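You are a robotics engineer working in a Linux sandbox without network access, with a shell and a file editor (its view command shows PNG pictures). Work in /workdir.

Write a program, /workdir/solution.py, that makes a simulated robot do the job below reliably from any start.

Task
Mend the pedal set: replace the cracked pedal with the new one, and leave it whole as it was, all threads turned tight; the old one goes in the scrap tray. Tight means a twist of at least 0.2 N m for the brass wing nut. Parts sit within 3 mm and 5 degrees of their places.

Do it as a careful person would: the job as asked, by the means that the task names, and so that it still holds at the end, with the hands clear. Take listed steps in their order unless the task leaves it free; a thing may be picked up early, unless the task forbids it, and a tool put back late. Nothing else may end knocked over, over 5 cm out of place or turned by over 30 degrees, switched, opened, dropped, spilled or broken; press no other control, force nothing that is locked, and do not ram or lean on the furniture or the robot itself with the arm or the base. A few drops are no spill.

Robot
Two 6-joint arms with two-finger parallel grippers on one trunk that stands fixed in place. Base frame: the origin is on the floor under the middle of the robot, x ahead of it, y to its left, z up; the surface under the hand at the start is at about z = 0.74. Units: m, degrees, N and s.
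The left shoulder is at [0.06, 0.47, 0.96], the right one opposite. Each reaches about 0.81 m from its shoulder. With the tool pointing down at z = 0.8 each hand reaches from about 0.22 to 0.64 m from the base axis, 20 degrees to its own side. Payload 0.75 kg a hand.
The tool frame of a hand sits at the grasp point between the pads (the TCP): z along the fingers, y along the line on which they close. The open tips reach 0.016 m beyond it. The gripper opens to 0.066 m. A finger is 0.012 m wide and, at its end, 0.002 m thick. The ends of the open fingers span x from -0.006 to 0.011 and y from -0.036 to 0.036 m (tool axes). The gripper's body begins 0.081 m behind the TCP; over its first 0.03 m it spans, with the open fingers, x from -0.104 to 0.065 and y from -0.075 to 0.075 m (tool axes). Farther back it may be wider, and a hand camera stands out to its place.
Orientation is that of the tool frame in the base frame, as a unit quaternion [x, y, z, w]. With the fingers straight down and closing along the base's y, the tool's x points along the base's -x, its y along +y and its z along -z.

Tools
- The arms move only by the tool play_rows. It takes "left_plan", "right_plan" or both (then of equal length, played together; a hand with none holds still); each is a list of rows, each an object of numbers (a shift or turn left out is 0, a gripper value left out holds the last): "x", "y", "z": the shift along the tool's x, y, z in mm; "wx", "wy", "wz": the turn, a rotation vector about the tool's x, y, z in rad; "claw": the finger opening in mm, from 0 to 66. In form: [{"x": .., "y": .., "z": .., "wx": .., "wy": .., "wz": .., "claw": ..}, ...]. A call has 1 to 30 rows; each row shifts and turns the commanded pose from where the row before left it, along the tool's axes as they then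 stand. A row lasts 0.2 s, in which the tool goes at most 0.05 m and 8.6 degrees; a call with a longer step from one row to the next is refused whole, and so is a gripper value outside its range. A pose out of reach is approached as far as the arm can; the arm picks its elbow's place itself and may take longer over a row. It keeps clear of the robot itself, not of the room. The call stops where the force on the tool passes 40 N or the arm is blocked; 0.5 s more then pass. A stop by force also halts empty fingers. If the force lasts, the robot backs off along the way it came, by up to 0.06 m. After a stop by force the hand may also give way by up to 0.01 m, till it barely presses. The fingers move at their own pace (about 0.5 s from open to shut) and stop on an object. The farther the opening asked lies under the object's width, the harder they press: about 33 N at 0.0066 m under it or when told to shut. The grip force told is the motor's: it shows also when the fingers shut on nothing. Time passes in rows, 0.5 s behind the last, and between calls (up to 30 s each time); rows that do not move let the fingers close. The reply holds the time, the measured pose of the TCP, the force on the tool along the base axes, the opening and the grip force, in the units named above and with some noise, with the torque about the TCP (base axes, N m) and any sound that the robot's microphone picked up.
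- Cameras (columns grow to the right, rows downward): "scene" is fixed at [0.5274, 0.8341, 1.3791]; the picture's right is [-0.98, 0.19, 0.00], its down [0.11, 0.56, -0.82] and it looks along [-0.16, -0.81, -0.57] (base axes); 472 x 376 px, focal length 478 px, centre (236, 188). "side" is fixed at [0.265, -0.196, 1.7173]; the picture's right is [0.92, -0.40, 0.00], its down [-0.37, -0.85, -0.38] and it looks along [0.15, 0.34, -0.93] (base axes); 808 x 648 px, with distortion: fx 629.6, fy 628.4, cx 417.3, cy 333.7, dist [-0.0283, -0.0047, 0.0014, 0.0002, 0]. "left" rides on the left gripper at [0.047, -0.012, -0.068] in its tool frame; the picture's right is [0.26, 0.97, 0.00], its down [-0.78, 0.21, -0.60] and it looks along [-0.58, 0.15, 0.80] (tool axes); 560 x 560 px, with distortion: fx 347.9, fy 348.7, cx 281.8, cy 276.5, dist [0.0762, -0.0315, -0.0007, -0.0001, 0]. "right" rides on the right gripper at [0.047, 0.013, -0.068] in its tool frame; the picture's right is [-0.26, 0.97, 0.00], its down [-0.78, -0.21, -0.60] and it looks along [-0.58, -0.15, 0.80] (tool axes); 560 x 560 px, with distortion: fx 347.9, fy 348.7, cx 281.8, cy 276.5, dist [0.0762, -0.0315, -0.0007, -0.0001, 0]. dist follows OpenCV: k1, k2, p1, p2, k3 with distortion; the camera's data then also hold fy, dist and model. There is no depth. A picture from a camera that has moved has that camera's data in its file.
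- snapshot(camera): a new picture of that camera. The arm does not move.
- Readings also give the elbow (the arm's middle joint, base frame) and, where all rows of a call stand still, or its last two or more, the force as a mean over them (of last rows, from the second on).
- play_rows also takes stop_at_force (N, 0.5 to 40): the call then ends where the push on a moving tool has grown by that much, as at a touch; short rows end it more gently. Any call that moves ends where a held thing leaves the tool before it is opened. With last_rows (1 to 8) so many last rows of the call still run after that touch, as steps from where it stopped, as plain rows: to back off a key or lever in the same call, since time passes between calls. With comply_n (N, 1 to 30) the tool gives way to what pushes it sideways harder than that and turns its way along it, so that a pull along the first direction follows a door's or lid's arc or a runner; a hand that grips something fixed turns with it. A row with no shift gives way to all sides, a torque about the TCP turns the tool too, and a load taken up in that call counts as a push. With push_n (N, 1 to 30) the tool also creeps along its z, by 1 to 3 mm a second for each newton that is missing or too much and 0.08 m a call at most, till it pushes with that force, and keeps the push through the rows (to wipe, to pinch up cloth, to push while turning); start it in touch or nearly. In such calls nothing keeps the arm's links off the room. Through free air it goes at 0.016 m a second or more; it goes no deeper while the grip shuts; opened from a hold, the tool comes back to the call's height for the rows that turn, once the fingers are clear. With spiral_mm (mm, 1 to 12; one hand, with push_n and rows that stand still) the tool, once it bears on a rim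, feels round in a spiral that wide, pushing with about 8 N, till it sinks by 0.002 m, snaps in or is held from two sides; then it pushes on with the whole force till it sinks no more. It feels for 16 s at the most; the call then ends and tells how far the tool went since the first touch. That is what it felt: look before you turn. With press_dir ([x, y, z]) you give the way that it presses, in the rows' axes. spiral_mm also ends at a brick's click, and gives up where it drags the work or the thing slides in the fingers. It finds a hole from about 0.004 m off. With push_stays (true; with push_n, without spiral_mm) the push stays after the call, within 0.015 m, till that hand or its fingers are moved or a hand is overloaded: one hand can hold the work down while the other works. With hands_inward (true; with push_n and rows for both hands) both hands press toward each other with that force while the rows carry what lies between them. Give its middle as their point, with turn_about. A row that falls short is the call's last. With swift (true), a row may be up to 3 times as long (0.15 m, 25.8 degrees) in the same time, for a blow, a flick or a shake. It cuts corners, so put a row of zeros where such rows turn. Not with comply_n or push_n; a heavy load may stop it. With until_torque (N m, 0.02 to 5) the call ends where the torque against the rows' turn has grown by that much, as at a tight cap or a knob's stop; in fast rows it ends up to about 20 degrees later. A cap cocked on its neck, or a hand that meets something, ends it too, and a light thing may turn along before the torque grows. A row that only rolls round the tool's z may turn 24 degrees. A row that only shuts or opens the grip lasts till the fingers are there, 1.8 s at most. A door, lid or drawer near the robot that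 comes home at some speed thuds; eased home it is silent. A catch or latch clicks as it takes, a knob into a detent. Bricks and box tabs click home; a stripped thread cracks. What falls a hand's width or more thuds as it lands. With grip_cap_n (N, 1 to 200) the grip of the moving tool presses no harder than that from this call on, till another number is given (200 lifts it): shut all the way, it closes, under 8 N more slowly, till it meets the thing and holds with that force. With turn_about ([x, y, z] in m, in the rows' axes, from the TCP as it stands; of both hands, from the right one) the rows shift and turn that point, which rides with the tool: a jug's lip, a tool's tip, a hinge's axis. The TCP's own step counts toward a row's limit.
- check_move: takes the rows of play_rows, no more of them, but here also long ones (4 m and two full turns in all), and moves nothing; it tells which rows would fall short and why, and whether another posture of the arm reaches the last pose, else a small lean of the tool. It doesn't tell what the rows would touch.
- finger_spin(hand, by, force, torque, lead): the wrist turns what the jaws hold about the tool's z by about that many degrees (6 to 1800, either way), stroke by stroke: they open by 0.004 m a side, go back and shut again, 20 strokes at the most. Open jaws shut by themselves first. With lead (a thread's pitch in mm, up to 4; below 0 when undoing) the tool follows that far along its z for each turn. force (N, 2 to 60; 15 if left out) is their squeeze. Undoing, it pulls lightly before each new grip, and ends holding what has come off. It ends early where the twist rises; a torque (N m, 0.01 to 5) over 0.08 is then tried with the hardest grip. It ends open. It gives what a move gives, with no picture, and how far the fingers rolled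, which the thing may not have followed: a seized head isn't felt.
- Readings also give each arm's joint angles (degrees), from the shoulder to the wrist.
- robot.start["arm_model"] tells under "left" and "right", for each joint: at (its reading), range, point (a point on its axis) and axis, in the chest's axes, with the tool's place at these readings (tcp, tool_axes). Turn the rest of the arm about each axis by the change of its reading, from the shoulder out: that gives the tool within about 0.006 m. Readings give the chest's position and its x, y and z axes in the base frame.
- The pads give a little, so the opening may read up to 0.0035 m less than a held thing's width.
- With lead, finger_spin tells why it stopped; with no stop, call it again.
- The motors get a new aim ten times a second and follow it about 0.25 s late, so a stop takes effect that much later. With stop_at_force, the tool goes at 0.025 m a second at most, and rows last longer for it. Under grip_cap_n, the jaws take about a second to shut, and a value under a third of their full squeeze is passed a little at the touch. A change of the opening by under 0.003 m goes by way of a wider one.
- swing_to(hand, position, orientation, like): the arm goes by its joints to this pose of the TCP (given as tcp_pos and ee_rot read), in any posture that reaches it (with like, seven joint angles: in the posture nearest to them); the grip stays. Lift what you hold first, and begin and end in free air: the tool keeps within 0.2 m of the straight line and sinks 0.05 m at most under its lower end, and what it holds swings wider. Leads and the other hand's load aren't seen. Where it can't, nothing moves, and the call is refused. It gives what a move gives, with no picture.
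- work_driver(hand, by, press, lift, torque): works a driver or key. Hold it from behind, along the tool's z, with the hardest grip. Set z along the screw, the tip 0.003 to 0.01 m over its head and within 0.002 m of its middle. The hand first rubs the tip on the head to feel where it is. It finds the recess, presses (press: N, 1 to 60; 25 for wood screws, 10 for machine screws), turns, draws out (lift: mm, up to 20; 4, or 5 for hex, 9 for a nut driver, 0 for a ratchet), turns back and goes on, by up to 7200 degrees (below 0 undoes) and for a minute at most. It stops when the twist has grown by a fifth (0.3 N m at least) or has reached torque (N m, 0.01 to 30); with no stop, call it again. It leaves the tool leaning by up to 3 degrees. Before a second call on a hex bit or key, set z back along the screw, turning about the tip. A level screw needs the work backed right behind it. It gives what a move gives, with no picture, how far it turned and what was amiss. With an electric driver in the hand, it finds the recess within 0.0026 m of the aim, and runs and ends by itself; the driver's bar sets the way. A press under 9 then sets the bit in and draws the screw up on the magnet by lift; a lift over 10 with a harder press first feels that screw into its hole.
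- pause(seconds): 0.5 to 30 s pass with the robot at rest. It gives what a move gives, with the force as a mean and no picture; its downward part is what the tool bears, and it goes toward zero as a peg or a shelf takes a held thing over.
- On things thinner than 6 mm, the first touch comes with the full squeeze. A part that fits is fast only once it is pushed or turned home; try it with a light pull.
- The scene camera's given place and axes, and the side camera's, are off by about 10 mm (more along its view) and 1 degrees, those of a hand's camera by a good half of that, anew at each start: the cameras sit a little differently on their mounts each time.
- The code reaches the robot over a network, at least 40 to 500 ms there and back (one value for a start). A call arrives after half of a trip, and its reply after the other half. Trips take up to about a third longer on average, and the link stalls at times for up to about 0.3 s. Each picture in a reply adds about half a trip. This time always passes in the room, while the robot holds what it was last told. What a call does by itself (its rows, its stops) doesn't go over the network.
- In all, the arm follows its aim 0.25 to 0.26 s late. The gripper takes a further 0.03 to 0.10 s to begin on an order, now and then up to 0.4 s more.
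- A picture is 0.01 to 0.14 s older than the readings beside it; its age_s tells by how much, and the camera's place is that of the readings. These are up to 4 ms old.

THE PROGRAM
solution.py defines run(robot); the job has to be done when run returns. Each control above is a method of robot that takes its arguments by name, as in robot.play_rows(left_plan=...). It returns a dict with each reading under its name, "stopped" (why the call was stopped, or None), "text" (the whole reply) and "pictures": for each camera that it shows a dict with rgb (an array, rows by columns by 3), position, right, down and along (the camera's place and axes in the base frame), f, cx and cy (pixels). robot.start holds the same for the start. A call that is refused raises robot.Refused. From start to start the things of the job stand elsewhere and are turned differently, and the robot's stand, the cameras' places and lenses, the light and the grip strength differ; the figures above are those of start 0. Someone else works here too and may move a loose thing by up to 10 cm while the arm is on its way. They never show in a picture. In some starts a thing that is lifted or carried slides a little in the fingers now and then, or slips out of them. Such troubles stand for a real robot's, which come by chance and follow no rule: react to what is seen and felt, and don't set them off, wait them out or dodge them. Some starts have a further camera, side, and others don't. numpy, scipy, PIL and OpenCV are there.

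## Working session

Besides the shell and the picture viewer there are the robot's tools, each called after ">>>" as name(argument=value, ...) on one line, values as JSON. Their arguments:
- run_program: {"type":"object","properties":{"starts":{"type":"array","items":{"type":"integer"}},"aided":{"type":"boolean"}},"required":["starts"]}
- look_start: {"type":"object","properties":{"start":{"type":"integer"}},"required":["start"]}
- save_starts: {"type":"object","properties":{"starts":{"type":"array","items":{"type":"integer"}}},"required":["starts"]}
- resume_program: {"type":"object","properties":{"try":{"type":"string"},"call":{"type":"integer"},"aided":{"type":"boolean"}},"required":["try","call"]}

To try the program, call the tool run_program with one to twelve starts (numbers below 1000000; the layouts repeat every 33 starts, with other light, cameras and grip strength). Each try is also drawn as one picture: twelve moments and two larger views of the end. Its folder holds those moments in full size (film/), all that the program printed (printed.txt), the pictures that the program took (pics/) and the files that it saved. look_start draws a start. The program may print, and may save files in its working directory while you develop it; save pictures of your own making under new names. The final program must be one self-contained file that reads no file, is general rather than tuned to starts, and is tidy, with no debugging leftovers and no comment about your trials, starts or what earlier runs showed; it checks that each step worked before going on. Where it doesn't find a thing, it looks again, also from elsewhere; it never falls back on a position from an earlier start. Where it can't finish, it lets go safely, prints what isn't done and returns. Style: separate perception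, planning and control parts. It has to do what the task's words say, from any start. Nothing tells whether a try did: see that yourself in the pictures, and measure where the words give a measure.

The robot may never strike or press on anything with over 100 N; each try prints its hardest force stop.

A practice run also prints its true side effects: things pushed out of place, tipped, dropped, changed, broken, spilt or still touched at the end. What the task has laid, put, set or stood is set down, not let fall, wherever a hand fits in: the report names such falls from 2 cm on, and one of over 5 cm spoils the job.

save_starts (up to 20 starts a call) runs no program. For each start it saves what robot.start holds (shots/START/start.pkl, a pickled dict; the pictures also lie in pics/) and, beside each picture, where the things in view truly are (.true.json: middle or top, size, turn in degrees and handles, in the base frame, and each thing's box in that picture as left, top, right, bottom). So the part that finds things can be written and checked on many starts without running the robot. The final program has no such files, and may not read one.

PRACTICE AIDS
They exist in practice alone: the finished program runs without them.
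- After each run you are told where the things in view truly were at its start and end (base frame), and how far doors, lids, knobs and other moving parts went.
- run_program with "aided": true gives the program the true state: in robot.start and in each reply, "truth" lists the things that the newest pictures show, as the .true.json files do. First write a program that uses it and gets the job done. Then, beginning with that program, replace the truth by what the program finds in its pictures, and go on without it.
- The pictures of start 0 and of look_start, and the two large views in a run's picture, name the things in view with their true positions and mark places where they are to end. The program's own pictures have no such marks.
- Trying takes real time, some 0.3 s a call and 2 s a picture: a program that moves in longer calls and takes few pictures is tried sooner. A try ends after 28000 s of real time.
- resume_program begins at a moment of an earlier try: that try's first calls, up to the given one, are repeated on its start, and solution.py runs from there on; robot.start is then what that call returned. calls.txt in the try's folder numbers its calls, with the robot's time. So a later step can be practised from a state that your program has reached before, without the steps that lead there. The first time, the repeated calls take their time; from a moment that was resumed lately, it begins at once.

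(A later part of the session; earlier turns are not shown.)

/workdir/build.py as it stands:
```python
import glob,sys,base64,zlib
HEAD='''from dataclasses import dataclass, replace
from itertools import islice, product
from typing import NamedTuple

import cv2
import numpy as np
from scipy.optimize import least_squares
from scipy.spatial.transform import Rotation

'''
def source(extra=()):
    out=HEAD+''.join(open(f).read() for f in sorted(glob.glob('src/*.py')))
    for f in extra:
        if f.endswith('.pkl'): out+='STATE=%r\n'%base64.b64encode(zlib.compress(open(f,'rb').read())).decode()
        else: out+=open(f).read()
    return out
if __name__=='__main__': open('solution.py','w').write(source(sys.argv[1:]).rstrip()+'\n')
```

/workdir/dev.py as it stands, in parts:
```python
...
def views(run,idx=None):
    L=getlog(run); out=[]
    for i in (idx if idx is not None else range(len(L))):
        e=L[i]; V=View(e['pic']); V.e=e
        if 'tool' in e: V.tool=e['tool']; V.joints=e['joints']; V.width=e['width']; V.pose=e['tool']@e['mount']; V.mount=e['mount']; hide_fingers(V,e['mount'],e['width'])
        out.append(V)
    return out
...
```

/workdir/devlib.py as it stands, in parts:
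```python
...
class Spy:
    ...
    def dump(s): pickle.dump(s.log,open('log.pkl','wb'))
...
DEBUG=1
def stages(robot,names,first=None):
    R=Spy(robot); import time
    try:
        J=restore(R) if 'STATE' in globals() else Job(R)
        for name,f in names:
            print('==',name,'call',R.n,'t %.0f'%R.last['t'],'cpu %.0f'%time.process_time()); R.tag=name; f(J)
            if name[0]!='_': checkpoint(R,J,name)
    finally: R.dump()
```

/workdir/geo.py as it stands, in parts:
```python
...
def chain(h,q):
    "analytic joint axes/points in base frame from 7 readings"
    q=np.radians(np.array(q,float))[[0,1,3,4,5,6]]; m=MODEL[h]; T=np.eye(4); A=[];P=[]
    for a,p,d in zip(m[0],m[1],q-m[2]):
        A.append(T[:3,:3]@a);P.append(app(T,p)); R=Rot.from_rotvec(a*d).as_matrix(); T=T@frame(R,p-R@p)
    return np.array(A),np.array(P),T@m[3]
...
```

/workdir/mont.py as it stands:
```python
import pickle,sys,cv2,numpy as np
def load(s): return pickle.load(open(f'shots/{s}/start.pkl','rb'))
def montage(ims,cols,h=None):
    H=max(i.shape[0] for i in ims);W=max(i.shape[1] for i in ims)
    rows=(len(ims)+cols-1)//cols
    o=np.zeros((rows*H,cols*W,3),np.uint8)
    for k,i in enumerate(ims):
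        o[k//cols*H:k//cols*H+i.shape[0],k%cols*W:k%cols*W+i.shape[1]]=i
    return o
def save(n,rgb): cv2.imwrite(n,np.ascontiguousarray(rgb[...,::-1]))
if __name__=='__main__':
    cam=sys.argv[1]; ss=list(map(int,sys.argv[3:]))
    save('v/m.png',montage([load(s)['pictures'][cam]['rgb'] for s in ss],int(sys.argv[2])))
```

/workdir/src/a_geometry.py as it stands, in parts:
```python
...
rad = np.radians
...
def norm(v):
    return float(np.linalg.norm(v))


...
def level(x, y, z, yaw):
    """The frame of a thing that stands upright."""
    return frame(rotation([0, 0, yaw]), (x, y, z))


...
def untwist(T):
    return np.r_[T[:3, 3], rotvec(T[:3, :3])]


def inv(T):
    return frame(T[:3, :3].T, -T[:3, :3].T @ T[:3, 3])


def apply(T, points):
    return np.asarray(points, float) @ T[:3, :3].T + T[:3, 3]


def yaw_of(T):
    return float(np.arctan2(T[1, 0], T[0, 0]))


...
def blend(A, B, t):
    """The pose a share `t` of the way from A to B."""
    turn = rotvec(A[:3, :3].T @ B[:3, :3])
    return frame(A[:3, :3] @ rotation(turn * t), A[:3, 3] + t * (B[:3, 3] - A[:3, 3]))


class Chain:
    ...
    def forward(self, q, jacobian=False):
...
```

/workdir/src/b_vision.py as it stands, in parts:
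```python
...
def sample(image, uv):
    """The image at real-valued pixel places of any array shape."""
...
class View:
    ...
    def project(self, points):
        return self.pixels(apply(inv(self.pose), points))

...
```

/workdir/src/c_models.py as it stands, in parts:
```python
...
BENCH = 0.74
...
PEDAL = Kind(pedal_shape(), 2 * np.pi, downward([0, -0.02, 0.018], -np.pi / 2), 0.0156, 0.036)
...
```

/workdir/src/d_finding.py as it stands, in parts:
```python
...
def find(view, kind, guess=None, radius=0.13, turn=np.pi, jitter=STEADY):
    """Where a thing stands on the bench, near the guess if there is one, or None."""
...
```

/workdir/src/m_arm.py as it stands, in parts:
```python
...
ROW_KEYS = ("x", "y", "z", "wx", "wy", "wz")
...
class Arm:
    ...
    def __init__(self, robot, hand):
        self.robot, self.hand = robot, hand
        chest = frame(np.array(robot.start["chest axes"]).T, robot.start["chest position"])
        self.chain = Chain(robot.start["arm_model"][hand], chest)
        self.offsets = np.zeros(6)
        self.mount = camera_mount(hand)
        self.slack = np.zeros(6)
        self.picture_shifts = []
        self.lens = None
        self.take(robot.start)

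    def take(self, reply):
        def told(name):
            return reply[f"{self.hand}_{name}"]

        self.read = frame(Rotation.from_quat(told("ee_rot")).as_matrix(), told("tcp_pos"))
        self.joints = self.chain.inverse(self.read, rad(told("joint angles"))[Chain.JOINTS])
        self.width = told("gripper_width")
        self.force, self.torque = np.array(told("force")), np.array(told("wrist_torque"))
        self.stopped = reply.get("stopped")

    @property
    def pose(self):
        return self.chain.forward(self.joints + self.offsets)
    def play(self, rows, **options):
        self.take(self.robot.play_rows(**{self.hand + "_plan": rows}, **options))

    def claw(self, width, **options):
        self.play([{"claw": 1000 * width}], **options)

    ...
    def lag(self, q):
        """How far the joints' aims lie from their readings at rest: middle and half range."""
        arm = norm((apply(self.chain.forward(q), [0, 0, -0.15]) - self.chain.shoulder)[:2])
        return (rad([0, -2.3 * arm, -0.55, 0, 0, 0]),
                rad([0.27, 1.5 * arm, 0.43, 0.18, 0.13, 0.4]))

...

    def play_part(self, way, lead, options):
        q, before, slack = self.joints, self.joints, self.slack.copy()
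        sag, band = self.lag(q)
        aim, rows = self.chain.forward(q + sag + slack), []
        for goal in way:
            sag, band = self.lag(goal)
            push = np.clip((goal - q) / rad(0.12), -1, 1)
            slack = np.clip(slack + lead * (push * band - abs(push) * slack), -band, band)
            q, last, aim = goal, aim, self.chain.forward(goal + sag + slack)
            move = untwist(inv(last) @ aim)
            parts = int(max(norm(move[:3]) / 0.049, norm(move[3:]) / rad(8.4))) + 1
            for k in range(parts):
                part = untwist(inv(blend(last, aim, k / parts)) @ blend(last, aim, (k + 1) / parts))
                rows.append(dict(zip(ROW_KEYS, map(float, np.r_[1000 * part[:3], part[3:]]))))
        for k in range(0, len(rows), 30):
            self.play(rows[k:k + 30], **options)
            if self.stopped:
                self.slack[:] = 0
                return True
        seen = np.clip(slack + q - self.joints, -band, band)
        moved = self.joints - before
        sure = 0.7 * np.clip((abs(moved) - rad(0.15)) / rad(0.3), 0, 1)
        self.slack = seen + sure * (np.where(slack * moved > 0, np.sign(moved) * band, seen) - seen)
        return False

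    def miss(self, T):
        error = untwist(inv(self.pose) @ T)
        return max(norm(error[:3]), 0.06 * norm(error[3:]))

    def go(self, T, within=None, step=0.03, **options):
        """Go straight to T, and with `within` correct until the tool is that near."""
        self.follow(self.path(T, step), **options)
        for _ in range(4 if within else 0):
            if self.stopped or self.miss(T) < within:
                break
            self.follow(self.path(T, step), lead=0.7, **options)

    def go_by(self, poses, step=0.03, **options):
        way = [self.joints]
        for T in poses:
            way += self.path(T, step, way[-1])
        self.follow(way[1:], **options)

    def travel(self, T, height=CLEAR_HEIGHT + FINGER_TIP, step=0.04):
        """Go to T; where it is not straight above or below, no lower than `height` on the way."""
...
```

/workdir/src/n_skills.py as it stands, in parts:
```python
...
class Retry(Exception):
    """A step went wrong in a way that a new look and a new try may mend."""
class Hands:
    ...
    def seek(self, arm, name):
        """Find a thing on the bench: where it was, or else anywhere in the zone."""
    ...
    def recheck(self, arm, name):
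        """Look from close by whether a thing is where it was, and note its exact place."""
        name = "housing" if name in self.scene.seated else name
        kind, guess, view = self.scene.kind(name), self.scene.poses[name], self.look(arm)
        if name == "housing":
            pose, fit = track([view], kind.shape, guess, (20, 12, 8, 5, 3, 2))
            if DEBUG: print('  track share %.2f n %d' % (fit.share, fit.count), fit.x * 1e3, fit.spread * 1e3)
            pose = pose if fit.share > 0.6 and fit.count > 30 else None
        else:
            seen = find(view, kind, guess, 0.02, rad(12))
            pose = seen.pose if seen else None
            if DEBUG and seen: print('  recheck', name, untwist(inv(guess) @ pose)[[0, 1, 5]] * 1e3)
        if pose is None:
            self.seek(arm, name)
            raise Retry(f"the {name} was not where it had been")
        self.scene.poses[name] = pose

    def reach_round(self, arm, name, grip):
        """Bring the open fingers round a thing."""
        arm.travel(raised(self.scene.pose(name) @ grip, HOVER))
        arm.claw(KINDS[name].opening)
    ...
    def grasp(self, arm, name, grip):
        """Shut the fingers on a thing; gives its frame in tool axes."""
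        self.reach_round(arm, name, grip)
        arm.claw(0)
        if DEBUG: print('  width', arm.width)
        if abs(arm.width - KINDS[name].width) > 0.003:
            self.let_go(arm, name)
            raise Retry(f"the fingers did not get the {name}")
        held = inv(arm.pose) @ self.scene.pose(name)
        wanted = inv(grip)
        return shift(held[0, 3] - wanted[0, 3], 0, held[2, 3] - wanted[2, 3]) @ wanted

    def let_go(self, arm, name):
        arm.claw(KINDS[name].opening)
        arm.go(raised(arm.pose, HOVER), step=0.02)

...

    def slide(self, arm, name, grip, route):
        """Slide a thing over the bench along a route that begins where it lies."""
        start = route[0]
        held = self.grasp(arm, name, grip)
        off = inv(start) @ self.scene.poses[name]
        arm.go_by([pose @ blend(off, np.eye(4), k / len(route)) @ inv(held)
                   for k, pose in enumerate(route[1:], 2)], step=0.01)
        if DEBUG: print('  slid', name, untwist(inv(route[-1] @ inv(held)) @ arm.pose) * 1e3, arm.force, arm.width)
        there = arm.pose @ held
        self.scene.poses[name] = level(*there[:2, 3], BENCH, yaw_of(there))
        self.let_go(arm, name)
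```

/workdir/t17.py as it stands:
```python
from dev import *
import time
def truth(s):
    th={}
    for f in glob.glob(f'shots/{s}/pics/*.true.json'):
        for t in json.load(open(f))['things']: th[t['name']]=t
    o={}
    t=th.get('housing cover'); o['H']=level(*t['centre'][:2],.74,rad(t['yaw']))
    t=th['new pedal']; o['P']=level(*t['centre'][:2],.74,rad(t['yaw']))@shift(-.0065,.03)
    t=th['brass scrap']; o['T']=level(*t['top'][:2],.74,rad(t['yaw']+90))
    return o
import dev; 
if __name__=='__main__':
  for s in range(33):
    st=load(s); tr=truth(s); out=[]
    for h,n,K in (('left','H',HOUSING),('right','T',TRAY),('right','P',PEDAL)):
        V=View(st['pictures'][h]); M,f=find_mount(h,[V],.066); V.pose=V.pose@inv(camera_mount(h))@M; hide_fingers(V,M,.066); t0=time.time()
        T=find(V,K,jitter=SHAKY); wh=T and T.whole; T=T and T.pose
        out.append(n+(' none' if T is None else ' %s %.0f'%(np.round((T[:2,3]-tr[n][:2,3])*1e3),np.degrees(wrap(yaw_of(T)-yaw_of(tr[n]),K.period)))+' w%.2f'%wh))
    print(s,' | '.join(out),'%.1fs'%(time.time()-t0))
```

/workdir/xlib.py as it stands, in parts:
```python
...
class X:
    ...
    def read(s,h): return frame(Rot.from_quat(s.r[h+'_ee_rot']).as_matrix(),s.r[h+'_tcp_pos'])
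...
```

```bash
cd /workdir && cat src/r_job.py dev.py vl.py dry.py
```

```text
# ======================================================================================
# The job
# ======================================================================================

SQUARE_YAWS = rad([0, 90, 180, -90])


class Job:
    def __init__(self, robot):
        self.hands = Hands(robot)
        self.scene = self.hands.scene
        self.home = self.work = None
        self.spots = {}

    def attempt(self, step, *arguments):
        for _ in range(5):
            try:
                return step(*arguments)
            except Retry as trouble:
                reason = str(trouble)
                print(f"again: {reason}")
        raise Stuck(reason)

    def nearer_arm(self, point):
        arms = self.hands.arms
        return self.hands.use(min(arms, key=lambda hand: norm(point - arms[hand].chain.shoulder)))

    def survey(self):
        hands, scene = self.hands, self.scene
        views = hands.calibrate(hands.use("left"), "housing")
        self.home = scene.poses["housing"] = right_way_round(views, scene.poses["housing"])
        scene.bench.claim(HOUSING.shape, self.home)
        scene.slot = tarnished_slot(views, self.home)
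        right = hands.use("right")
        hands.calibrate(right, "tray")
        hands.seek(right, "new pedal")
        self.work = work_pose(scene.poses["tray"])

    def move_housing(self, goal):
        """Slide the closed housing by the cover's handle."""
        hands, scene = self.hands, self.scene
        start = scene.poses["housing"]
        route, gap = best_route(scene.bench, HOUSING.shape, start, goal, scene.things("housing"))
        stations = [(pose, []) for pose in (start, route[len(route) // 2], goal)]
        for hand in ("left", "right"):
            arm = hands.arms[hand]
            _, grip = choose_grip(arm, HOUSING, grips(HOUSING, (0, -10, 10, -20, 20), (0, -8, 8)),
                                  stations)
            if grip is not None:
                if DEBUG: print(' route gap', gap, len(route))
                hands.slide(hands.use(hand), "housing", grip, route)
                there = hands.seek(arm, "housing")
                if norm((there - goal)[:2, 3]) > 0.012 or abs(yaw_of(inv(goal) @ there)) > rad(5):
                    raise Retry("the housing has not got to its place")
                return
        raise Stuck("the housing is out of reach")

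    def pedal_grip(self, pose, others):
        """The grip by which the right hand can bring a pedal from the bench into its slot."""
        return choose_grip(self.hands.arms["right"], PEDAL, grips(PEDAL, flip_cost=3),
                           [(pose, others), (self.work @ self.scene.seat("new pedal"), [])])[1]

    def plan_lift(self, name, later):
        """Grip and place for lifting a pedal to where it is easy to take `later`, or None."""
        arm, scene = self.hands.arms["right"], self.scene
        pose, others = scene.poses[name], scene.things(name)
        choices = [choice for choice in grips(PEDAL, range(-30, 31, 10))
                   if grip_works(arm, PEDAL, pose @ choice[1], others)]
        goals = places(scene.bench, arm, PEDAL, later, pose, rad([-90, 90, -80, 100, -100, 80]))
        for goal in islice(goals, 200 if choices else 0):
            _, grip = choose_grip(arm, PEDAL, choices, [(pose, others), (goal, others)])
            if grip is not None and self.pedal_grip(goal, later) is not None:
                return grip, goal
        return None

    def fetch_pedal(self, name, route):
        """Bring a pedal into the right hand's easy reach, and out of the housing's route."""
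        hands, scene = self.hands, self.scene
        swept = [(scene.kind("housing").shape, pose) for pose in route]
        for _ in range(5):
            pose, later = scene.poses[name], scene.things(name) + swept
            room = scene.bench.distance_from(swept)[scene.bench.footprint([(PEDAL.shape, pose)]) > 0]
            if room.min(initial=1) > 0.007 and self.pedal_grip(pose, later) is not None:
                return
            if plan := self.plan_lift(name, later):
                arm, (grip, goal) = hands.use("right"), plan
                if DEBUG: print(' stage to', goal[:2, 3], np.degrees(yaw_of(goal)), untwist(inv(PEDAL.grip) @ grip))
                hands.lay(arm, name, hands.lift(arm, name, hands.grasp(arm, name, grip)), goal)
            else:
                self.draw_nearer(name)
            hands.seek(hands.use("right"), name)
        raise Stuck(f"the {name} cannot be brought within reach")

    def draw_nearer(self, name):
        """Slide a pedal that lies too far for lifting, by whichever end a hand can reach."""
        hands, scene = self.hands, self.scene
        pose, others = scene.poses[name], scene.things(name)
        plan = plan_slide(scene.bench, hands.arms, pose, others)
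        if plan is None:
            raise Stuck(f"the {name} is out of reach")
        hand, grip, route = plan
        if DEBUG: print(' draw', hand, untwist(inv(PEDAL.grip) @ grip), route[-1][:2, 3], np.degrees(yaw_of(route[-1])))
        hands.slide(hands.use(hand), name, grip, route)

    def arrange(self):
        """Bring the housing and the new pedal to where the hands work best."""
        scene = self.scene
        plan = (scene.bench, HOUSING.shape, scene.poses["housing"], self.work)
        route, gap = best_route(*plan, scene.things("housing", "new pedal"))
        if best_route(*plan, scene.things("housing"))[1] < min(gap, 0.015):
            self.attempt(self.fetch_pedal, "new pedal", route)
        self.attempt(self.move_housing, self.work)
        self.hands.calibrate(self.hands.use("right"), "housing")
        self.attempt(self.fetch_pedal, "new pedal", [self.scene.poses["housing"]])

    def choose_spots(self):
        """Choose where on the bench the parts wait."""
        hands, scene = self.hands, self.scene
        left = hands.use("left")
        patch = np.array(list(product((0.28, 0.45, 0.6), (0.12, 0.24, 0.36), [BENCH])))
        for T in islice(overviews(left, patch, 0.3), 2):
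            hands.look(left, T)
        hands.seek(left, "housing")
        things = scene.things()
        for name, hand in (("cover", "left"), ("bar", "left"), ("left nut", "left"),
                           ("right nut", "right")):
            arm, kind = hands.arms[hand], KINDS[name]
            source = scene.pose(name)
            for spot in islice(places(scene.bench, arm, kind, things, source, SQUARE_YAWS), 300):
                stations = [(source, []), (spot, things)]
                _, grip = choose_grip(arm, kind, grips(kind), stations)
                if grip is not None:
                    break
            else:
                raise Stuck(f"there is no room for the {name}")
            if DEBUG: print(' spot', name, spot[:2, 3], np.degrees(yaw_of(spot)))
            self.spots[name] = (hand, grip, spot)
            things = things + [(kind.shape, spot)]

    def take_off(self, name):
        hands = self.hands
        hand, grip, spot = self.spots[name]
        arm = hands.use(hand)
        if KINDS[name] is NUT:
            held = unscrew(hands, arm, name)
            if not np.allclose(grip, NUT.grip):
                spot = spot @ HALF_TURN
        else:
            held = hands.grasp(arm, name, grip)
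        hands.lay(arm, name, hands.lift(arm, name, held), spot)

    def scrap_pedal(self):
        hands, scene, name = self.hands, self.scene, "old pedal"
        arm = hands.use("right")
        tray = raised(hands.seek(arm, "tray"), TRAY_FLOOR)
        hands.seek(arm, "housing")
        plans = []
        for yaw in (np.pi / 2, -np.pi / 2):
            goal = tray @ level(0, 0, 0, yaw) @ shift(-0.0065, 0.03)
            stations = [(scene.pose(name), []), (goal, scene.things("tray"))]
            plans.append((*choose_grip(arm, PEDAL, grips(PEDAL, (0, -10, 10, -20, 20), flip_cost=1),
                                       stations), goal))
        _, grip, goal = min(plans, key=lambda plan: plan[0])
        if grip is None:
            raise Stuck("the tray is out of reach")
        hands.lay(arm, name, hands.lift(arm, name, hands.grasp(arm, name, grip)), goal)


import build,pickle,glob,json
DEBUG=0
exec(compile(build.source(),'src','exec'))
from mont import load,montage,save
from vl import getlog,gam
np.set_printoptions(precision=3,suppress=True,linewidth=200)
def chain_of(st,h): return Chain(st['arm_model'][h],frame(np.array(st['chest axes']).T,st['chest position']))
def draw(V,S,T,im=None,z=1,col=(0,255,0),org=(0,0),nrm=0):
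    if im is None: im=cv2.resize(gam(V.rgb),None,fx=z,fy=z,interpolation=cv2.INTER_CUBIC)
    P,uv,n,t=S.outline(V,T); f=lambda a:tuple(np.round(((a-org+.5)*z-.5)*8).astype(int).tolist())
    for a,b in zip(uv,n):
        cv2.circle(im,f(a),8,col,-1,cv2.LINE_AA,3)
        if nrm: cv2.line(im,f(a),f(a+nrm*b),(255,0,0),1,cv2.LINE_AA,3)
    return im
def truthT(truth,name='housing cover'):
    t=[t for t in truth if t['name']==name][0]; return level(*t['centre'][:2],.74,rad(t['yaw']))
def views(run,idx=None):
    L=getlog(run); out=[]
    for i in (idx if idx is not None else range(len(L))):
        e=L[i]; V=View(e['pic']); V.e=e
        if 'tool' in e: V.tool=e['tool']; V.joints=e['joints']; V.width=e['width']; V.pose=e['tool']@e['mount']; V.mount=e['mount']; hide_fingers(V,e['mount'],e['width'])
        out.append(V)
    return out
def ortho(V,T,xr,yr,z,res=.00025,grid=.01,mask=False):
    xs=np.arange(xr[0],xr[1],res)+res/2; ys=np.arange(yr[1],yr[0],-res)-res/2
    X,Y=np.meshgrid(xs,ys); uv=V.project(apply(T,np.stack([X,Y,np.full_like(X,z)],-1))).astype(np.float32)
    im=cv2.remap(gam(V.rgb),uv,None,cv2.INTER_CUBIC)
    if grid:
        for x in np.arange(np.ceil(xr[0]/grid),xr[1]/grid):
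            for y in np.arange(np.ceil(yr[0]/grid),yr[1]/grid):
                p=(int((x*grid-xr[0])/res),int((yr[1]-y*grid)/res)); cv2.circle(im,p,2 if x%5==0 and y%5==0 else 1,(255,0,0) if x==0 or y==0 else (0,255,0),-1)
    return im
def state(path):
    import io,builtins
    class U(pickle.Unpickler):
        def persistent_load(s,i): return None
    builtins._G=globals(); return U(open(path,'rb')).load()[2]
def fit_shape(make,p0,obs,prior=.002,reaches=(8,5,3,2,2),pp=(.006,.006,1e-5,1e-5,1e-5,.03),jit=(.0004,.0015),fixed=()):
    """obs: list of (views, T). returns params, poses"""
    names=list(p0); p=np.array([p0[n] for n in names],float); Ts=[T for _,T in obs]; n=len(p); VV=[(g,v) for g,(vs,_) in enumerate(obs) for v in vs]
    x=np.r_[p,np.zeros(6*len(obs)+6*len(VV))]; x0=x.copy(); W=1/np.r_[[1e-6 if k in fixed else prior for k in names],np.tile(pp,len(obs)),np.tile(np.repeat(jit,3),len(VV))]**2
    for reach in reaches:
      for sc in (reach/2,reach/4):
        S=make(**dict(zip(names,x[:n]))); D=[]
        for e in np.eye(n):
            t=make(**dict(zip(names,x[:n]+1e-8*e))).table; D.append((t[:,:3]-S.table[:,:3])/1e-8 if len(t)==len(S.table) else 0*S.table[:,:3])
        S.table=np.c_[S.table,np.hstack(D)]; Hm=np.diag(W); g=W*(x0-x); sh=[]; TT=[]
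        for k,(gi,v) in enumerate(VV):
            a=n+6*gi; b=n+6*len(obs)+6*k; T=twist(x[b:b+6])@inv(v.pose)@Ts[gi]@twist(x[a:a+6]); TT.append(T)
            P,uv,nr,rows=S.outline(v,T); off,st=v.edges(uv,nr,reach,rows[:,12:15]);
            s=st/(1+(off/sc)**2); pk=np.arange(len(P)),s.argmax(1); gap=off[pk]; w=s[pk]/max(sc,.6)**2; sh.append(((abs(gap)<1.2)&(st[pk]>0)).mean())
            C=apply(T,P); sl=nr*v.focal/C[:,2:]; sl=np.c_[sl,-(sl*C[:,:2]).sum(1)/C[:,2]]; so=sl@T[:3,:3]
            J=np.c_[(rows[:,18:].reshape(len(P),n,3)*so[:,None]).sum(2),so,np.cross(P,so),sl,np.cross(C,sl)]; c=np.r_[np.arange(n),a+np.arange(6),b+np.arange(6)]
            Hm[np.ix_(c,c)]+=J.T@(J*w[:,None]); g[c]+=J.T@(w*gap)
        x=x+np.linalg.solve(Hm,g)
    sd=np.sqrt(np.diag(np.linalg.inv(Hm)))
    print(' '.join('%s=%.2f(%.2f)'%(k,a*1e3,b*1e3) for k,a,b in zip(names,x,sd))); print('shares',np.array(sh))
    return dict(zip(names,x[:n])),[Ts[g]@twist(x[n+6*g:n+6*g+6]) for g in range(len(obs))],[(v,T) for (_,v),T in zip(VV,TT)]
def sheet(S,VT,cols=3,size=520,name='v/m.png'):
    ims=[]
    for v,T in VT:
        uv=S.outline(v,T)[1]; c=(uv.min(0)+uv.max(0))/2; r=max((uv.max(0)-uv.min(0)).max()/2+10,30); z=size/(2*r); o=c-r
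        im=cv2.warpAffine(gam(v.rgb),np.array([[z,0,(.5-o[0])*z-.5],[0,z,(.5-o[1])*z-.5]]),(size,size),flags=cv2.INTER_CUBIC); ims.append(draw(v,S,T,im,z,org=o))
    save(name,montage(ims,cols))
import sys,pickle,glob
from mont import *
def getlog(run,start=None):
    if isinstance(run,str) and ':' in run: run,start=run.split(':')
    d=sorted(glob.glob(f'runs/{int(run):03d}_'+('*' if start is None else f'start{start}')))[0]
    return pickle.load(open(d+'/log.pkl','rb'))
def gam(i,g=.7): return (255*(i/255.)**g).astype(np.uint8)
if __name__=='__main__':
    L=getlog(sys.argv[1]); idx=list(map(int,sys.argv[3:])) or range(len(L))
    ims=[]
    for i in idx:
        im=gam(L[i]['pic']['rgb']); cv2.putText(im,f"{i} {L[i]['tag']}",(5,15),0,0.5,(0,255,0),1); ims.append(im)
    save('v/m.png',montage(ims,int(sys.argv[2])))
import sys,time
from t17 import *
import dev
class Fake:
    def __init__(s,st): s.start=st
LOG=[]
def follow(self,way,lead=1.0,**o):
    for q in way:
        lim=self.chain.limits
        if (q<lim[:,0]).any() or (q>lim[:,1]).any(): LOG.append('LIMIT %s'%np.degrees(q).round())
        if abs(q-self.joints).max()>rad(30): LOG.append('JUMP %s %s'%(np.degrees(self.joints).round(),np.degrees(q).round()))
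        self.joints=q
Arm.follow=follow
Arm.claw=lambda s,w,**o:setattr(s,'width',max(w,getattr(s,'exp',0)))
Arm.roll=lambda s,a,**o:setattr(s,'joints',s.joints+np.eye(6)[5]*a*s.chain.roll_sense)
def look(self,arm,T=None):
    if T is not None: arm.travel(T)
Hands.look=look
def recheck(self,arm,name): arm.exp=KINDS[name].width
Hands.recheck=recheck
Hands.in_hand=lambda s,a,n,h:h
def setup(s,edit=None):
    st=load(s); tr=truth(s); J=Job(Fake(st)); P=dict(housing=tr['H'],tray=tr['T']); P['new pedal']=tr['P']
    if edit: edit(P)
    g=J.scene.bench.grid; ty=round((tr['T'][1,3]+.002)/.05)*.05-.002 if s not in(8,31) else -.302; tx=tr['T'][0,3]
    card=max(.63,max(apply(P[n],KINDS[n].shape.corners)[...,0].max() for n in ('housing','new pedal'))+.02)
    J.scene.bench.bare=(g[...,1]>ty-.095)&(g[...,1]<ty+.74)&~((abs(g[...,1]-ty-.696)<.014)&(abs(g[...,0]-tx)<.13))&(g[...,0]<card)
    def seek(self,arm,name):
        T=self.scene.poses.setdefault(name,P[name]); n=len(list(islice(overviews(arm,apply(T,KINDS[name].shape.corners).reshape(-1,3),.29),2)))
        if n<2: LOG.append('FEW VIEWS %s %d'%(name,n))
        return T
    def calibrate(self,arm,name):
        V=calibration_views(arm,apply(self.seek(arm,name),[0,0,.04])); 
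        if len(V)<6: LOG.append('CAL %d'%len(V))
        for T in V: arm.travel(T)
    Hands.seek=seek; Hands.calibrate=calibrate; dev.right_way_round=lambda v,h:h; dev.tarnished_slot=lambda v,h:.06
    return J
def picture(J,ims):
    b=J.scene.bench; im=np.dstack([b.bare*120+60]*3).astype(np.uint8)
    im[b.footprint([(HOUSING.shape,J.home)])>0]=(150,150,220); im[b.footprint([(PEDAL.shape,J.p0)])>0]=(150,220,220)
    for (n,T),c in zip(J.scene.poses.items(),[(130,70,30),(200,30,30),(255,220,0),(255,0,255),(0,0,255),(170,100,50),(255,255,200),(0,90,0)]): im[b.footprint([(KINDS[n].shape,T)])>0]=c
    im=cv2.resize(np.ascontiguousarray(im[::-1,::-1]),None,fx=1.25,fy=1.25,interpolation=cv2.INTER_NEAREST); ims.append(np.pad(im,((2,2),(2,2),(0,0))))
if __name__=='__main__':
    ims=[]; S=list(map(int,sys.argv[1:])) or range(33); dev.DEBUG=len(S)==1
    for s in S:
        LOG.clear(); t0=time.time(); J=setup(s); J.p0=truth(s)['P']
        sl=Hands.slide; Hands.slide=lambda self,arm,name,g,r,sl=sl:(LOG.append('slide %s %s'%(arm.hand,name)),sl(self,arm,name,g,r))
        try:
            J.survey(); J.arrange(); J.choose_spots()
            for n in ('left nut','right nut','cover','bar'): J.attempt(J.take_off,n)
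            J.scrap_pedal()
        except Stuck as e: LOG.append('STUCK %s'%e)
        Hands.slide=sl
        print(s,'%.0fs'%(time.time()-t0),[l for l in LOG if l!='slide left housing'][:5],flush=True); picture(J,ims); cv2.putText(ims[-1],str(s),(3,14),0,.5,(255,0,0),2)
    save('v/m.png',montage(ims,5))
```

```bash
cd /workdir && python3 - <<'EOF'
import re
def sub(f,a,b,n=1):
    s=open(f).read(); assert s.count(a)>=1,(f,a); open(f,'w').write(s.replace(a,b) if n==0 else s.replace(a,b,n))
sub('devlib.py',"DEBUG=1\n","DEBUG=1\n_out=open('trace.txt','w'); _print=print\ndef print(*a,**k): _print(*a,file=_out,flush=True,**k)\n")
sub('devlib.py',"    finally: R.dump()","""        _print('done',R.n,'t %.0f'%R.last['t'])
    except Exception as e:
        import traceback; print(traceback.format_exc()[-900:]); _print('FAILED',R.tag,R.n,repr(e)[:150])
    finally: R.dump()""")
sub('src/m_arm.py',"        self.slack = np.zeros(6)\n","        self.slack = np.zeros(6)        # the joints' aims beyond their sag, within friction's play\n        self.strain = np.zeros(6)       # and beyond that, where the tool is held back\n")
s=open('src/m_arm.py').read()
a=s.index('    def play_part'); b=s.index('    def miss')
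s=s[:a]+'''    def play_part(self, way, lead, options):
        q, before, slack = self.joints, self.joints, self.slack.copy()
        aims = [q + self.lag(q)[0] + slack]
        for goal in way:
            sag, band = self.lag(goal)
            push = np.clip((goal - q) / rad(0.12), -1, 1)
            slack = np.clip(slack + lead * (push * band - abs(push) * slack), -band, band)
            q = goal
            aims.append(q + sag + slack)
        if self.play_aims(np.array(aims) + self.strain, options):
            return True
        ahead, moved = slack + q - self.joints, self.joints - before
        seen = np.clip(ahead, -band, band)
        sure = 0.7 * np.clip((abs(moved) - rad(0.15)) / rad(0.3), 0, 1)
        self.slack = seen + sure * (np.where(slack * moved > 0, np.sign(moved) * band, seen) - seen)
        self.strain += ahead - self.slack
        return False

    def play_aims(self, aims, options):
        """Move the joints' aims from the first of the list through the rest; True if stopped."""
        poses, rows = [self.chain.forward(q) for q in aims], []
        for last, aim in zip(poses, poses[1:]):
            move = untwist(inv(last) @ aim)
            parts = int(max(norm(move[:3]) / 0.049, norm(move[3:]) / rad(8.4))) + 1
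            for k in range(parts):
                part = untwist(inv(blend(last, aim, k / parts)) @ blend(last, aim, (k + 1) / parts))
                rows.append(dict(zip(ROW_KEYS, map(float, np.r_[1000 * part[:3], part[3:]]))))
        for k in range(0, len(rows), 30):
            self.play(rows[k:k + 30], **options)
            if self.stopped:
                return True
        return False

    def relax(self):
        """Take back what the aims have run ahead since the strain was last set to zero."""
        rest = self.joints + self.lag(self.joints)[0]
        self.play_aims(np.linspace(rest + self.slack + self.strain, rest, 4), {})
        self.slack[:] = self.strain[:] = 0

'''+s[b:]
s=s.replace('''        self.stopped = reply.get("stopped")
''','''        self.stopped = reply.get("stopped")
        if self.stopped:
            self.slack[:] = self.strain[:] = 0
''')
open('src/m_arm.py','w').write(s)
s=open('src/n_skills.py').read()
a=s.index('    def slide')
s=s[:a]+'''    def slide(self, arm, name, grip, route):
        """Slide a thing over the bench along a route that begins where it lies."""
        held = self.grasp(arm, name, grip)
        off = inv(route[0]) @ self.scene.poses[name]
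        way = [pose @ blend(off, np.eye(4), k / len(route)) @ inv(held)
               for k, pose in enumerate(route[1:], 2)]
        for k in range(0, len(way), 3):
            arm.go_by(way[k:k + 3], step=0.012)
            if DEBUG: print('   slide', untwist(inv(way[k:k + 3][-1]) @ arm.pose) * 1e3, arm.force, np.degrees(arm.strain))
        arm.go(way[-1], within=0.003, step=0.006)
        if DEBUG: print('  slid', name, untwist(inv(way[-1]) @ arm.pose) * 1e3, arm.force, arm.width)
        arm.relax()
        there = arm.pose @ held
        self.scene.poses[name] = level(*there[:2, 3], BENCH, yaw_of(there))
        self.let_go(arm, name)


'''
s=s.replace("""        arm.claw(0)
        if DEBUG: print('  width', arm.width)
""","""        arm.claw(0)
        arm.strain[:] = 0
        if DEBUG: print('  width', arm.width)
""")
s=s.replace('''        if pose is None:
            self.seek(arm, name)
            raise Retry(f"the {name} was not where it had been")
        self.scene.poses[name] = pose
''','''        if pose is None:
            hover = arm.pose
            pose = self.seek(arm, name)
            if norm(untwist(inv(guess) @ pose) * [1, 1, 1, 0.1, 0.1, 0.1]) > 0.006:
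                raise Retry(f"the {name} was not where it had been")
            arm.travel(hover)
        self.scene.poses[name] = pose
''')
open('src/n_skills.py','w').write(s)
EOF
cat runs/016_start28/printed.txt | head -60; python3 vl.py 16:28 5 14 15 16 17 18 19 20 21 22 23
```

```text
== _survey call 0 t 0 cpu 2
 seek housing True (array([451.15, 216.91]), '-89.1', '0.87')
  offsets 6 [-0.   -0.03 -0.02 -1.68  0.59 -2.  ] [-0.   -0.11  0.18 -1.78  0.36 -1.3 ] [0.01 0.06 0.09 0.04 0.05 0.09] [0.88 0.96 0.97 0.89 0.96 0.97]
 seek tray True (array([ 431.01, -199.57]), '-2.7', '1.00')
  offsets 6 [-0.   -0.15 -0.01  0.55  0.98 -3.03] [-0.   -0.22  0.14  0.52  1.1  -3.45] [0.01 0.07 0.1  0.06 0.06 0.14] [0.93 0.99 1.   0.94 1.   1.  ]
 seek new pedal True None
 seek new pedal False None
 seek new pedal False None
 seek new pedal False (array([344.52, -13.64]), '78.1', '1.00')
== arranged call 46 t 94 cpu 13
 stage to [ 0.37 -0.1 ] 80.0 [0.   0.   0.   0.   0.   3.14]
  recheck new pedal [ 0.65 -0.12 -5.04]
  reach new pedal [ 0.93 -0.3  -0.15 -0.19  4.93 -1.24]
  width 0.0156
  held new pedal share 0.95 n 71 [-1.22 -0.3   0.84  4.15 -7.12  0.37] [ 0.56  0.19  0.47 10.11  2.68  0.74]
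  held new pedal share 0.97 n 73 [ 0.17  0.12 -0.18  5.6   1.18  0.41] [0.55 0.19 0.46 9.51 2.72 0.72]
  lay new pedal [-0.39 -0.18  0.44 -0.5   2.61  4.22] [2.6 4.  5.8]
 seek new pedal True None
 seek new pedal False (array([367.79, -97.62]), '80.5', '0.82')
 seek new pedal True None
 seek new pedal False (array([368.91, -98.56]), '80.0', '1.00')
 route gap 0.024 11
  track share 0.95 n 106 [0.46 0.13 1.19] [0.32 0.33 1.42]
  reach housing [ 0.17  0.45  0.02 -0.97 -3.17  4.02]
  width 0.0419
  slid housing [ 18.98  20.94   0.01 -17.28  23.02 -29.86] [-1.8 15.4  1.9] 0.0418
 seek housing True (array([375.07,  93.46]), '-89.3', '0.95')
again: the housing has not got to its place
 route gap 0.024 4
  track share 0.84 n 95 [ 0.37 -0.88 -3.93] [0.32 0.33 1.48]
  reach housing [ 0.15  0.7   0.69  0.2   0.54 -1.89]
  width 0.0419
  slid housing [ 18.55  19.21   0.39  -4.34  18.83 -17.09] [-4.7 19.1  2.2] 0.0419
 seek housing True (array([373.66,  92.81]), '-89.5', '0.86')
again: the housing has not got to its place
 route gap 0.024 4
  track share 0.95 n 105 [-0.48 -0.16 -3.96] [0.32 0.33 1.45]
  reach housing [ 0.66  0.19  0.59 -1.59 -1.96  1.47]
  width 0.0419
  slid housing [-18.46 -18.35   0.07   5.91 -23.03 -17.19] [-3.3 18.2  4.8] 0.042
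 seek housing True (array([372.12,  91.81]), '-90.0', '0.86')
again: the housing has not got to its place
 route gap 0.024 4
  track share 0.94 n 108 [-0.87 -0.18 -2.14] [0.32 0.33 1.43]
  reach housing [-0.34 -0.14 -0.28 -1.65  3.71 -2.25]
  width 0.042
  slid housing [-18.01 -16.64   0.06   5.79 -23.05  -8.59] [-4.3 19.2  4.7] 0.042
 seek housing True (array([371.7 ,  91.65]), '-90.1', '0.87')
again: the housing has not got to its place
 route gap 0.024 4
  track share 0.95 n 110 [-0.95 -0.13 -1.82] [0.32 0.33 1.43]
  reach housing [-0.72  0.07  0.49 -1.67 -1.93 -0.92]
  width 0.0417
  slid housing [-17.77 -16.25   0.14  10.03 -24.47  -5.72] [-5.2 19.   6.3] 0.0419
 seek housing True (array([371.17,  91.23]), '-90.3', '0.86')
again: the housing has not got to its place
Traceback (most recent call last):
```

View /workdir/v/m.png

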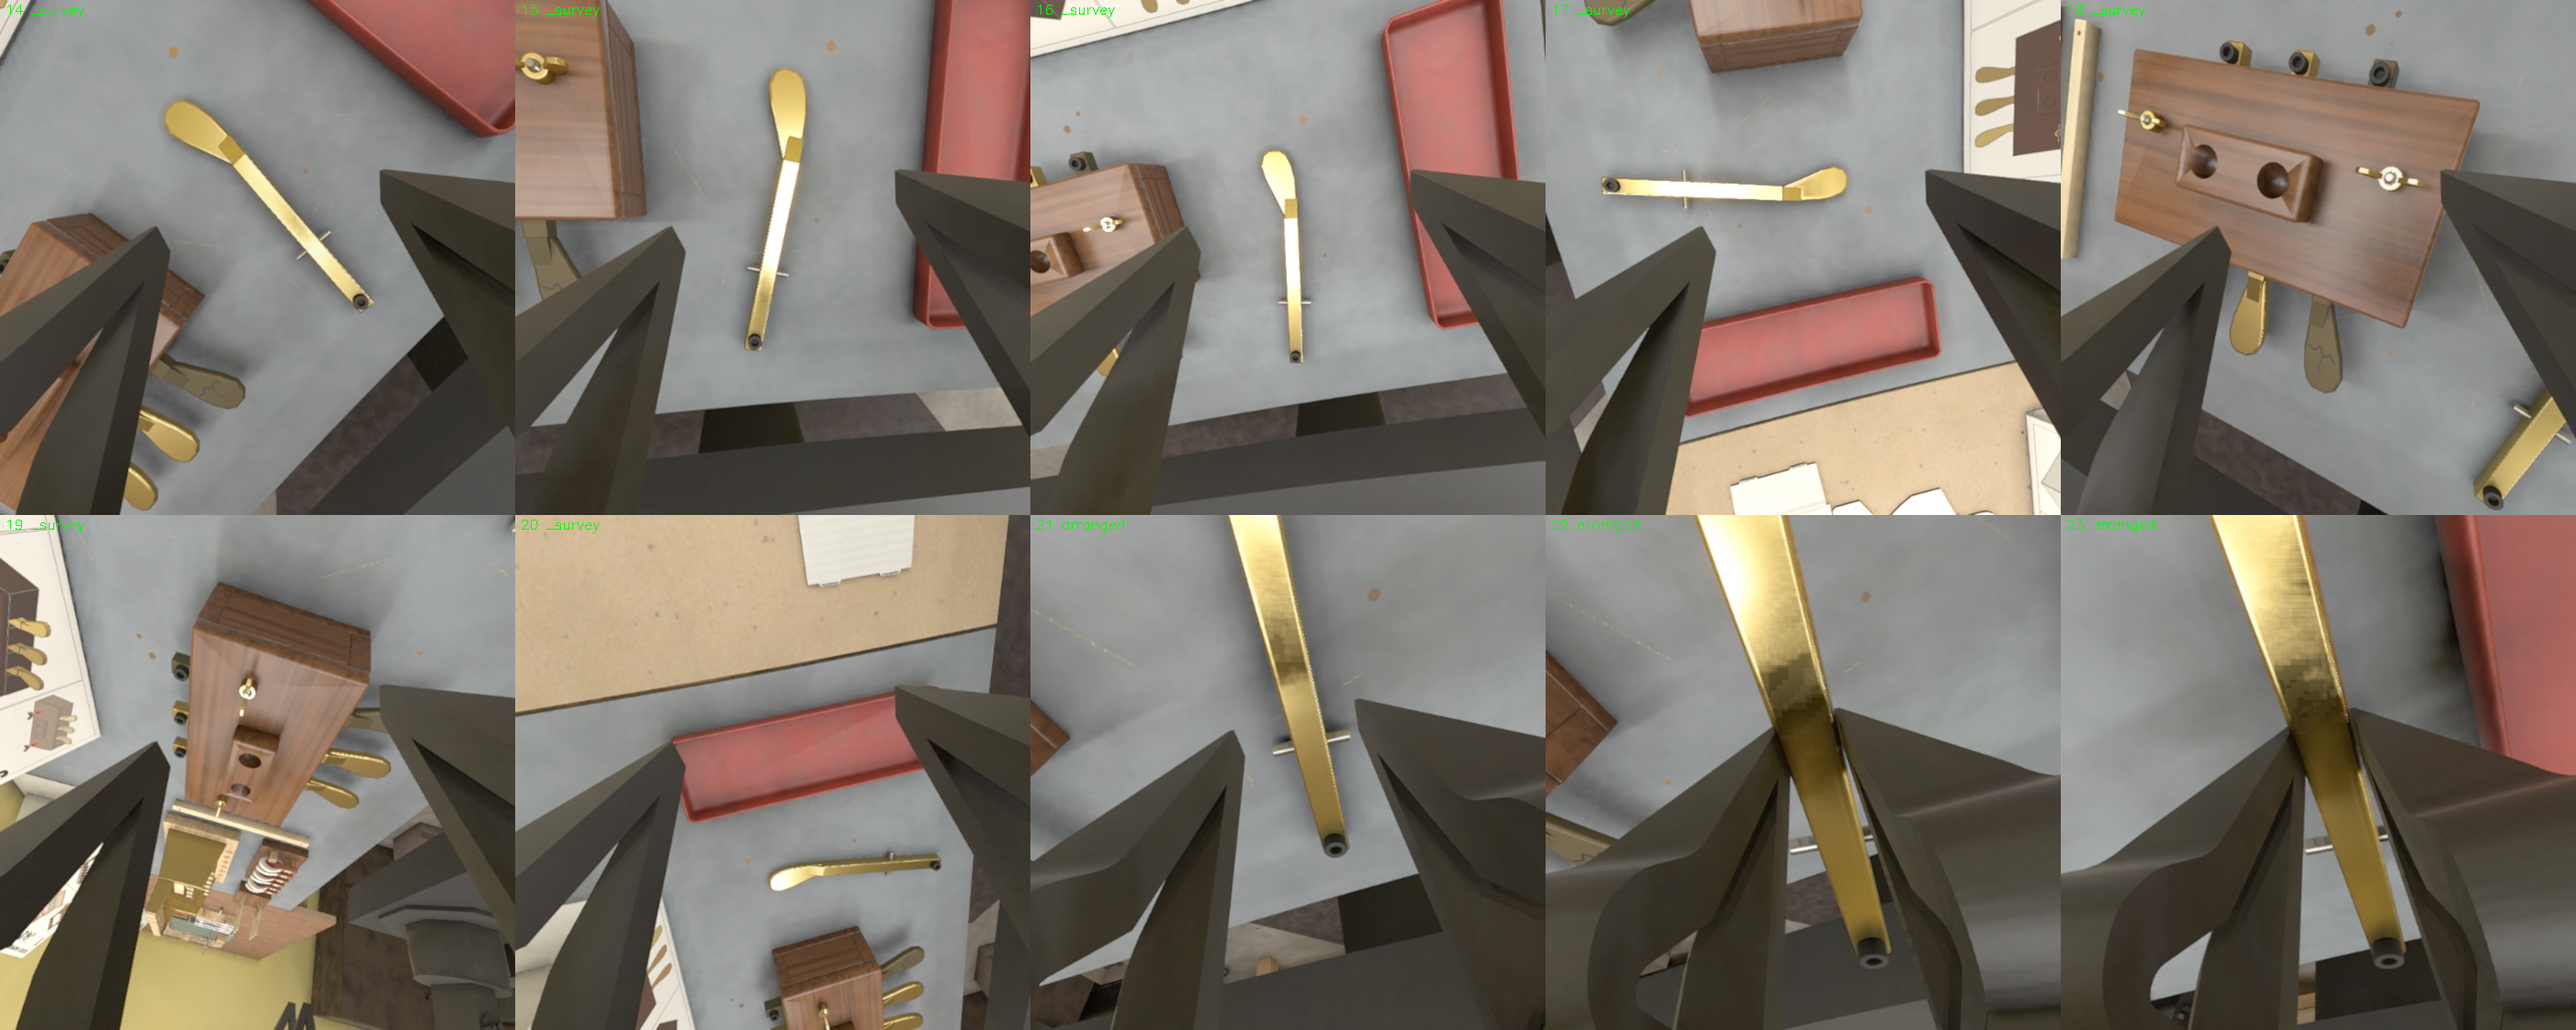

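```bash
cd /workdir && cat > t19.py <<'EOF'
from dev import *
import dev
dev.DEBUG=2
for V in views('16:28',[14,15,16,17,20]):
    print('view'); print(find(V,PEDAL,level(.3445,-.0136,BENCH,rad(78))) is not None)
V=views('16:28',[15])[0]; T=level(.3445,-.0136,BENCH,rad(78.1)); 
uv=V.project(apply(T,[[x,0,.0125] for x in np.arange(-.012,.0121,.002)])); print(sample(V.image,uv).round())
EOF
python3 t19.py
```

```text
view
   cand 0.90 whole 1.00 share 0.54 n 79 [346.946 -12.242] 77
   cand 0.58 whole 1.00 share 0.16 n 22 [391.074 -19.888] -102
   cand 0.49 whole 1.00 share 0.42 n 59 [309.244  -3.774] -103
   cand 0.47 whole 1.00 share 0.24 n 35 [292.     -0.967] 75
False
view
   cand 0.81 whole 1.00 share 0.44 n 61 [344.693 -13.258] 78
   cand 0.54 whole 1.00 share 0.18 n 26 [395.612 -22.616] -102
   cand 0.43 whole 1.00 share 0.39 n 56 [312.847  -6.231] -102
   cand 0.48 whole 1.00 share 0.19 n 27 [291.065  -2.615] 76
False
view
   cand 0.78 whole 1.00 share 0.51 n 73 [347.153 -12.769] 78
   cand 0.51 whole 1.00 share 0.18 n 26 [393.565 -21.247] -102
   cand 0.39 whole 1.00 share 0.42 n 59 [307.056  -3.79 ] -102
   cand 0.47 whole 1.00 share 0.18 n 26 [292.19   -1.363] 75
False
view
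   cand 0.74 whole 1.00 share 0.52 n 75 [342.364 -11.497] 78
   cand 0.37 whole 1.00 share 0.26 n 36 [401.071 -18.234] -101
   cand 0.44 whole 0.75 share 0.28 n 35 [318.356  -6.254] -102
   cand 0.47 whole 0.97 share 0.19 n 25 [293.625  -2.793] 75
False
view
   cand 0.91 whole 1.00 share 0.83 n 114 [344.397 -13.538] 78
   cand 0.59 whole 1.00 share 0.49 n 67 [391.14 -23.02] -102
   cand 0.70 whole 0.86 share 0.66 n 78 [332.762 -11.12 ] -102
   cand 0.52 whole 1.00 share 0.48 n 66 [397.406 -24.21 ] 79
True
[[ 99.  97.  91.]
 [102.  97.  85.]
 [120. 107.  83.]
 [226. 218. 201.]
 [255. 254. 253.]
 [255. 255. 255.]
 [255. 255. 255.]
 [255. 255. 255.]
 [255. 255. 255.]
 [249. 246. 237.]
 [153. 139. 107.]
 [ 94.  83.  60.]
 [ 89.  84.  74.]]
```

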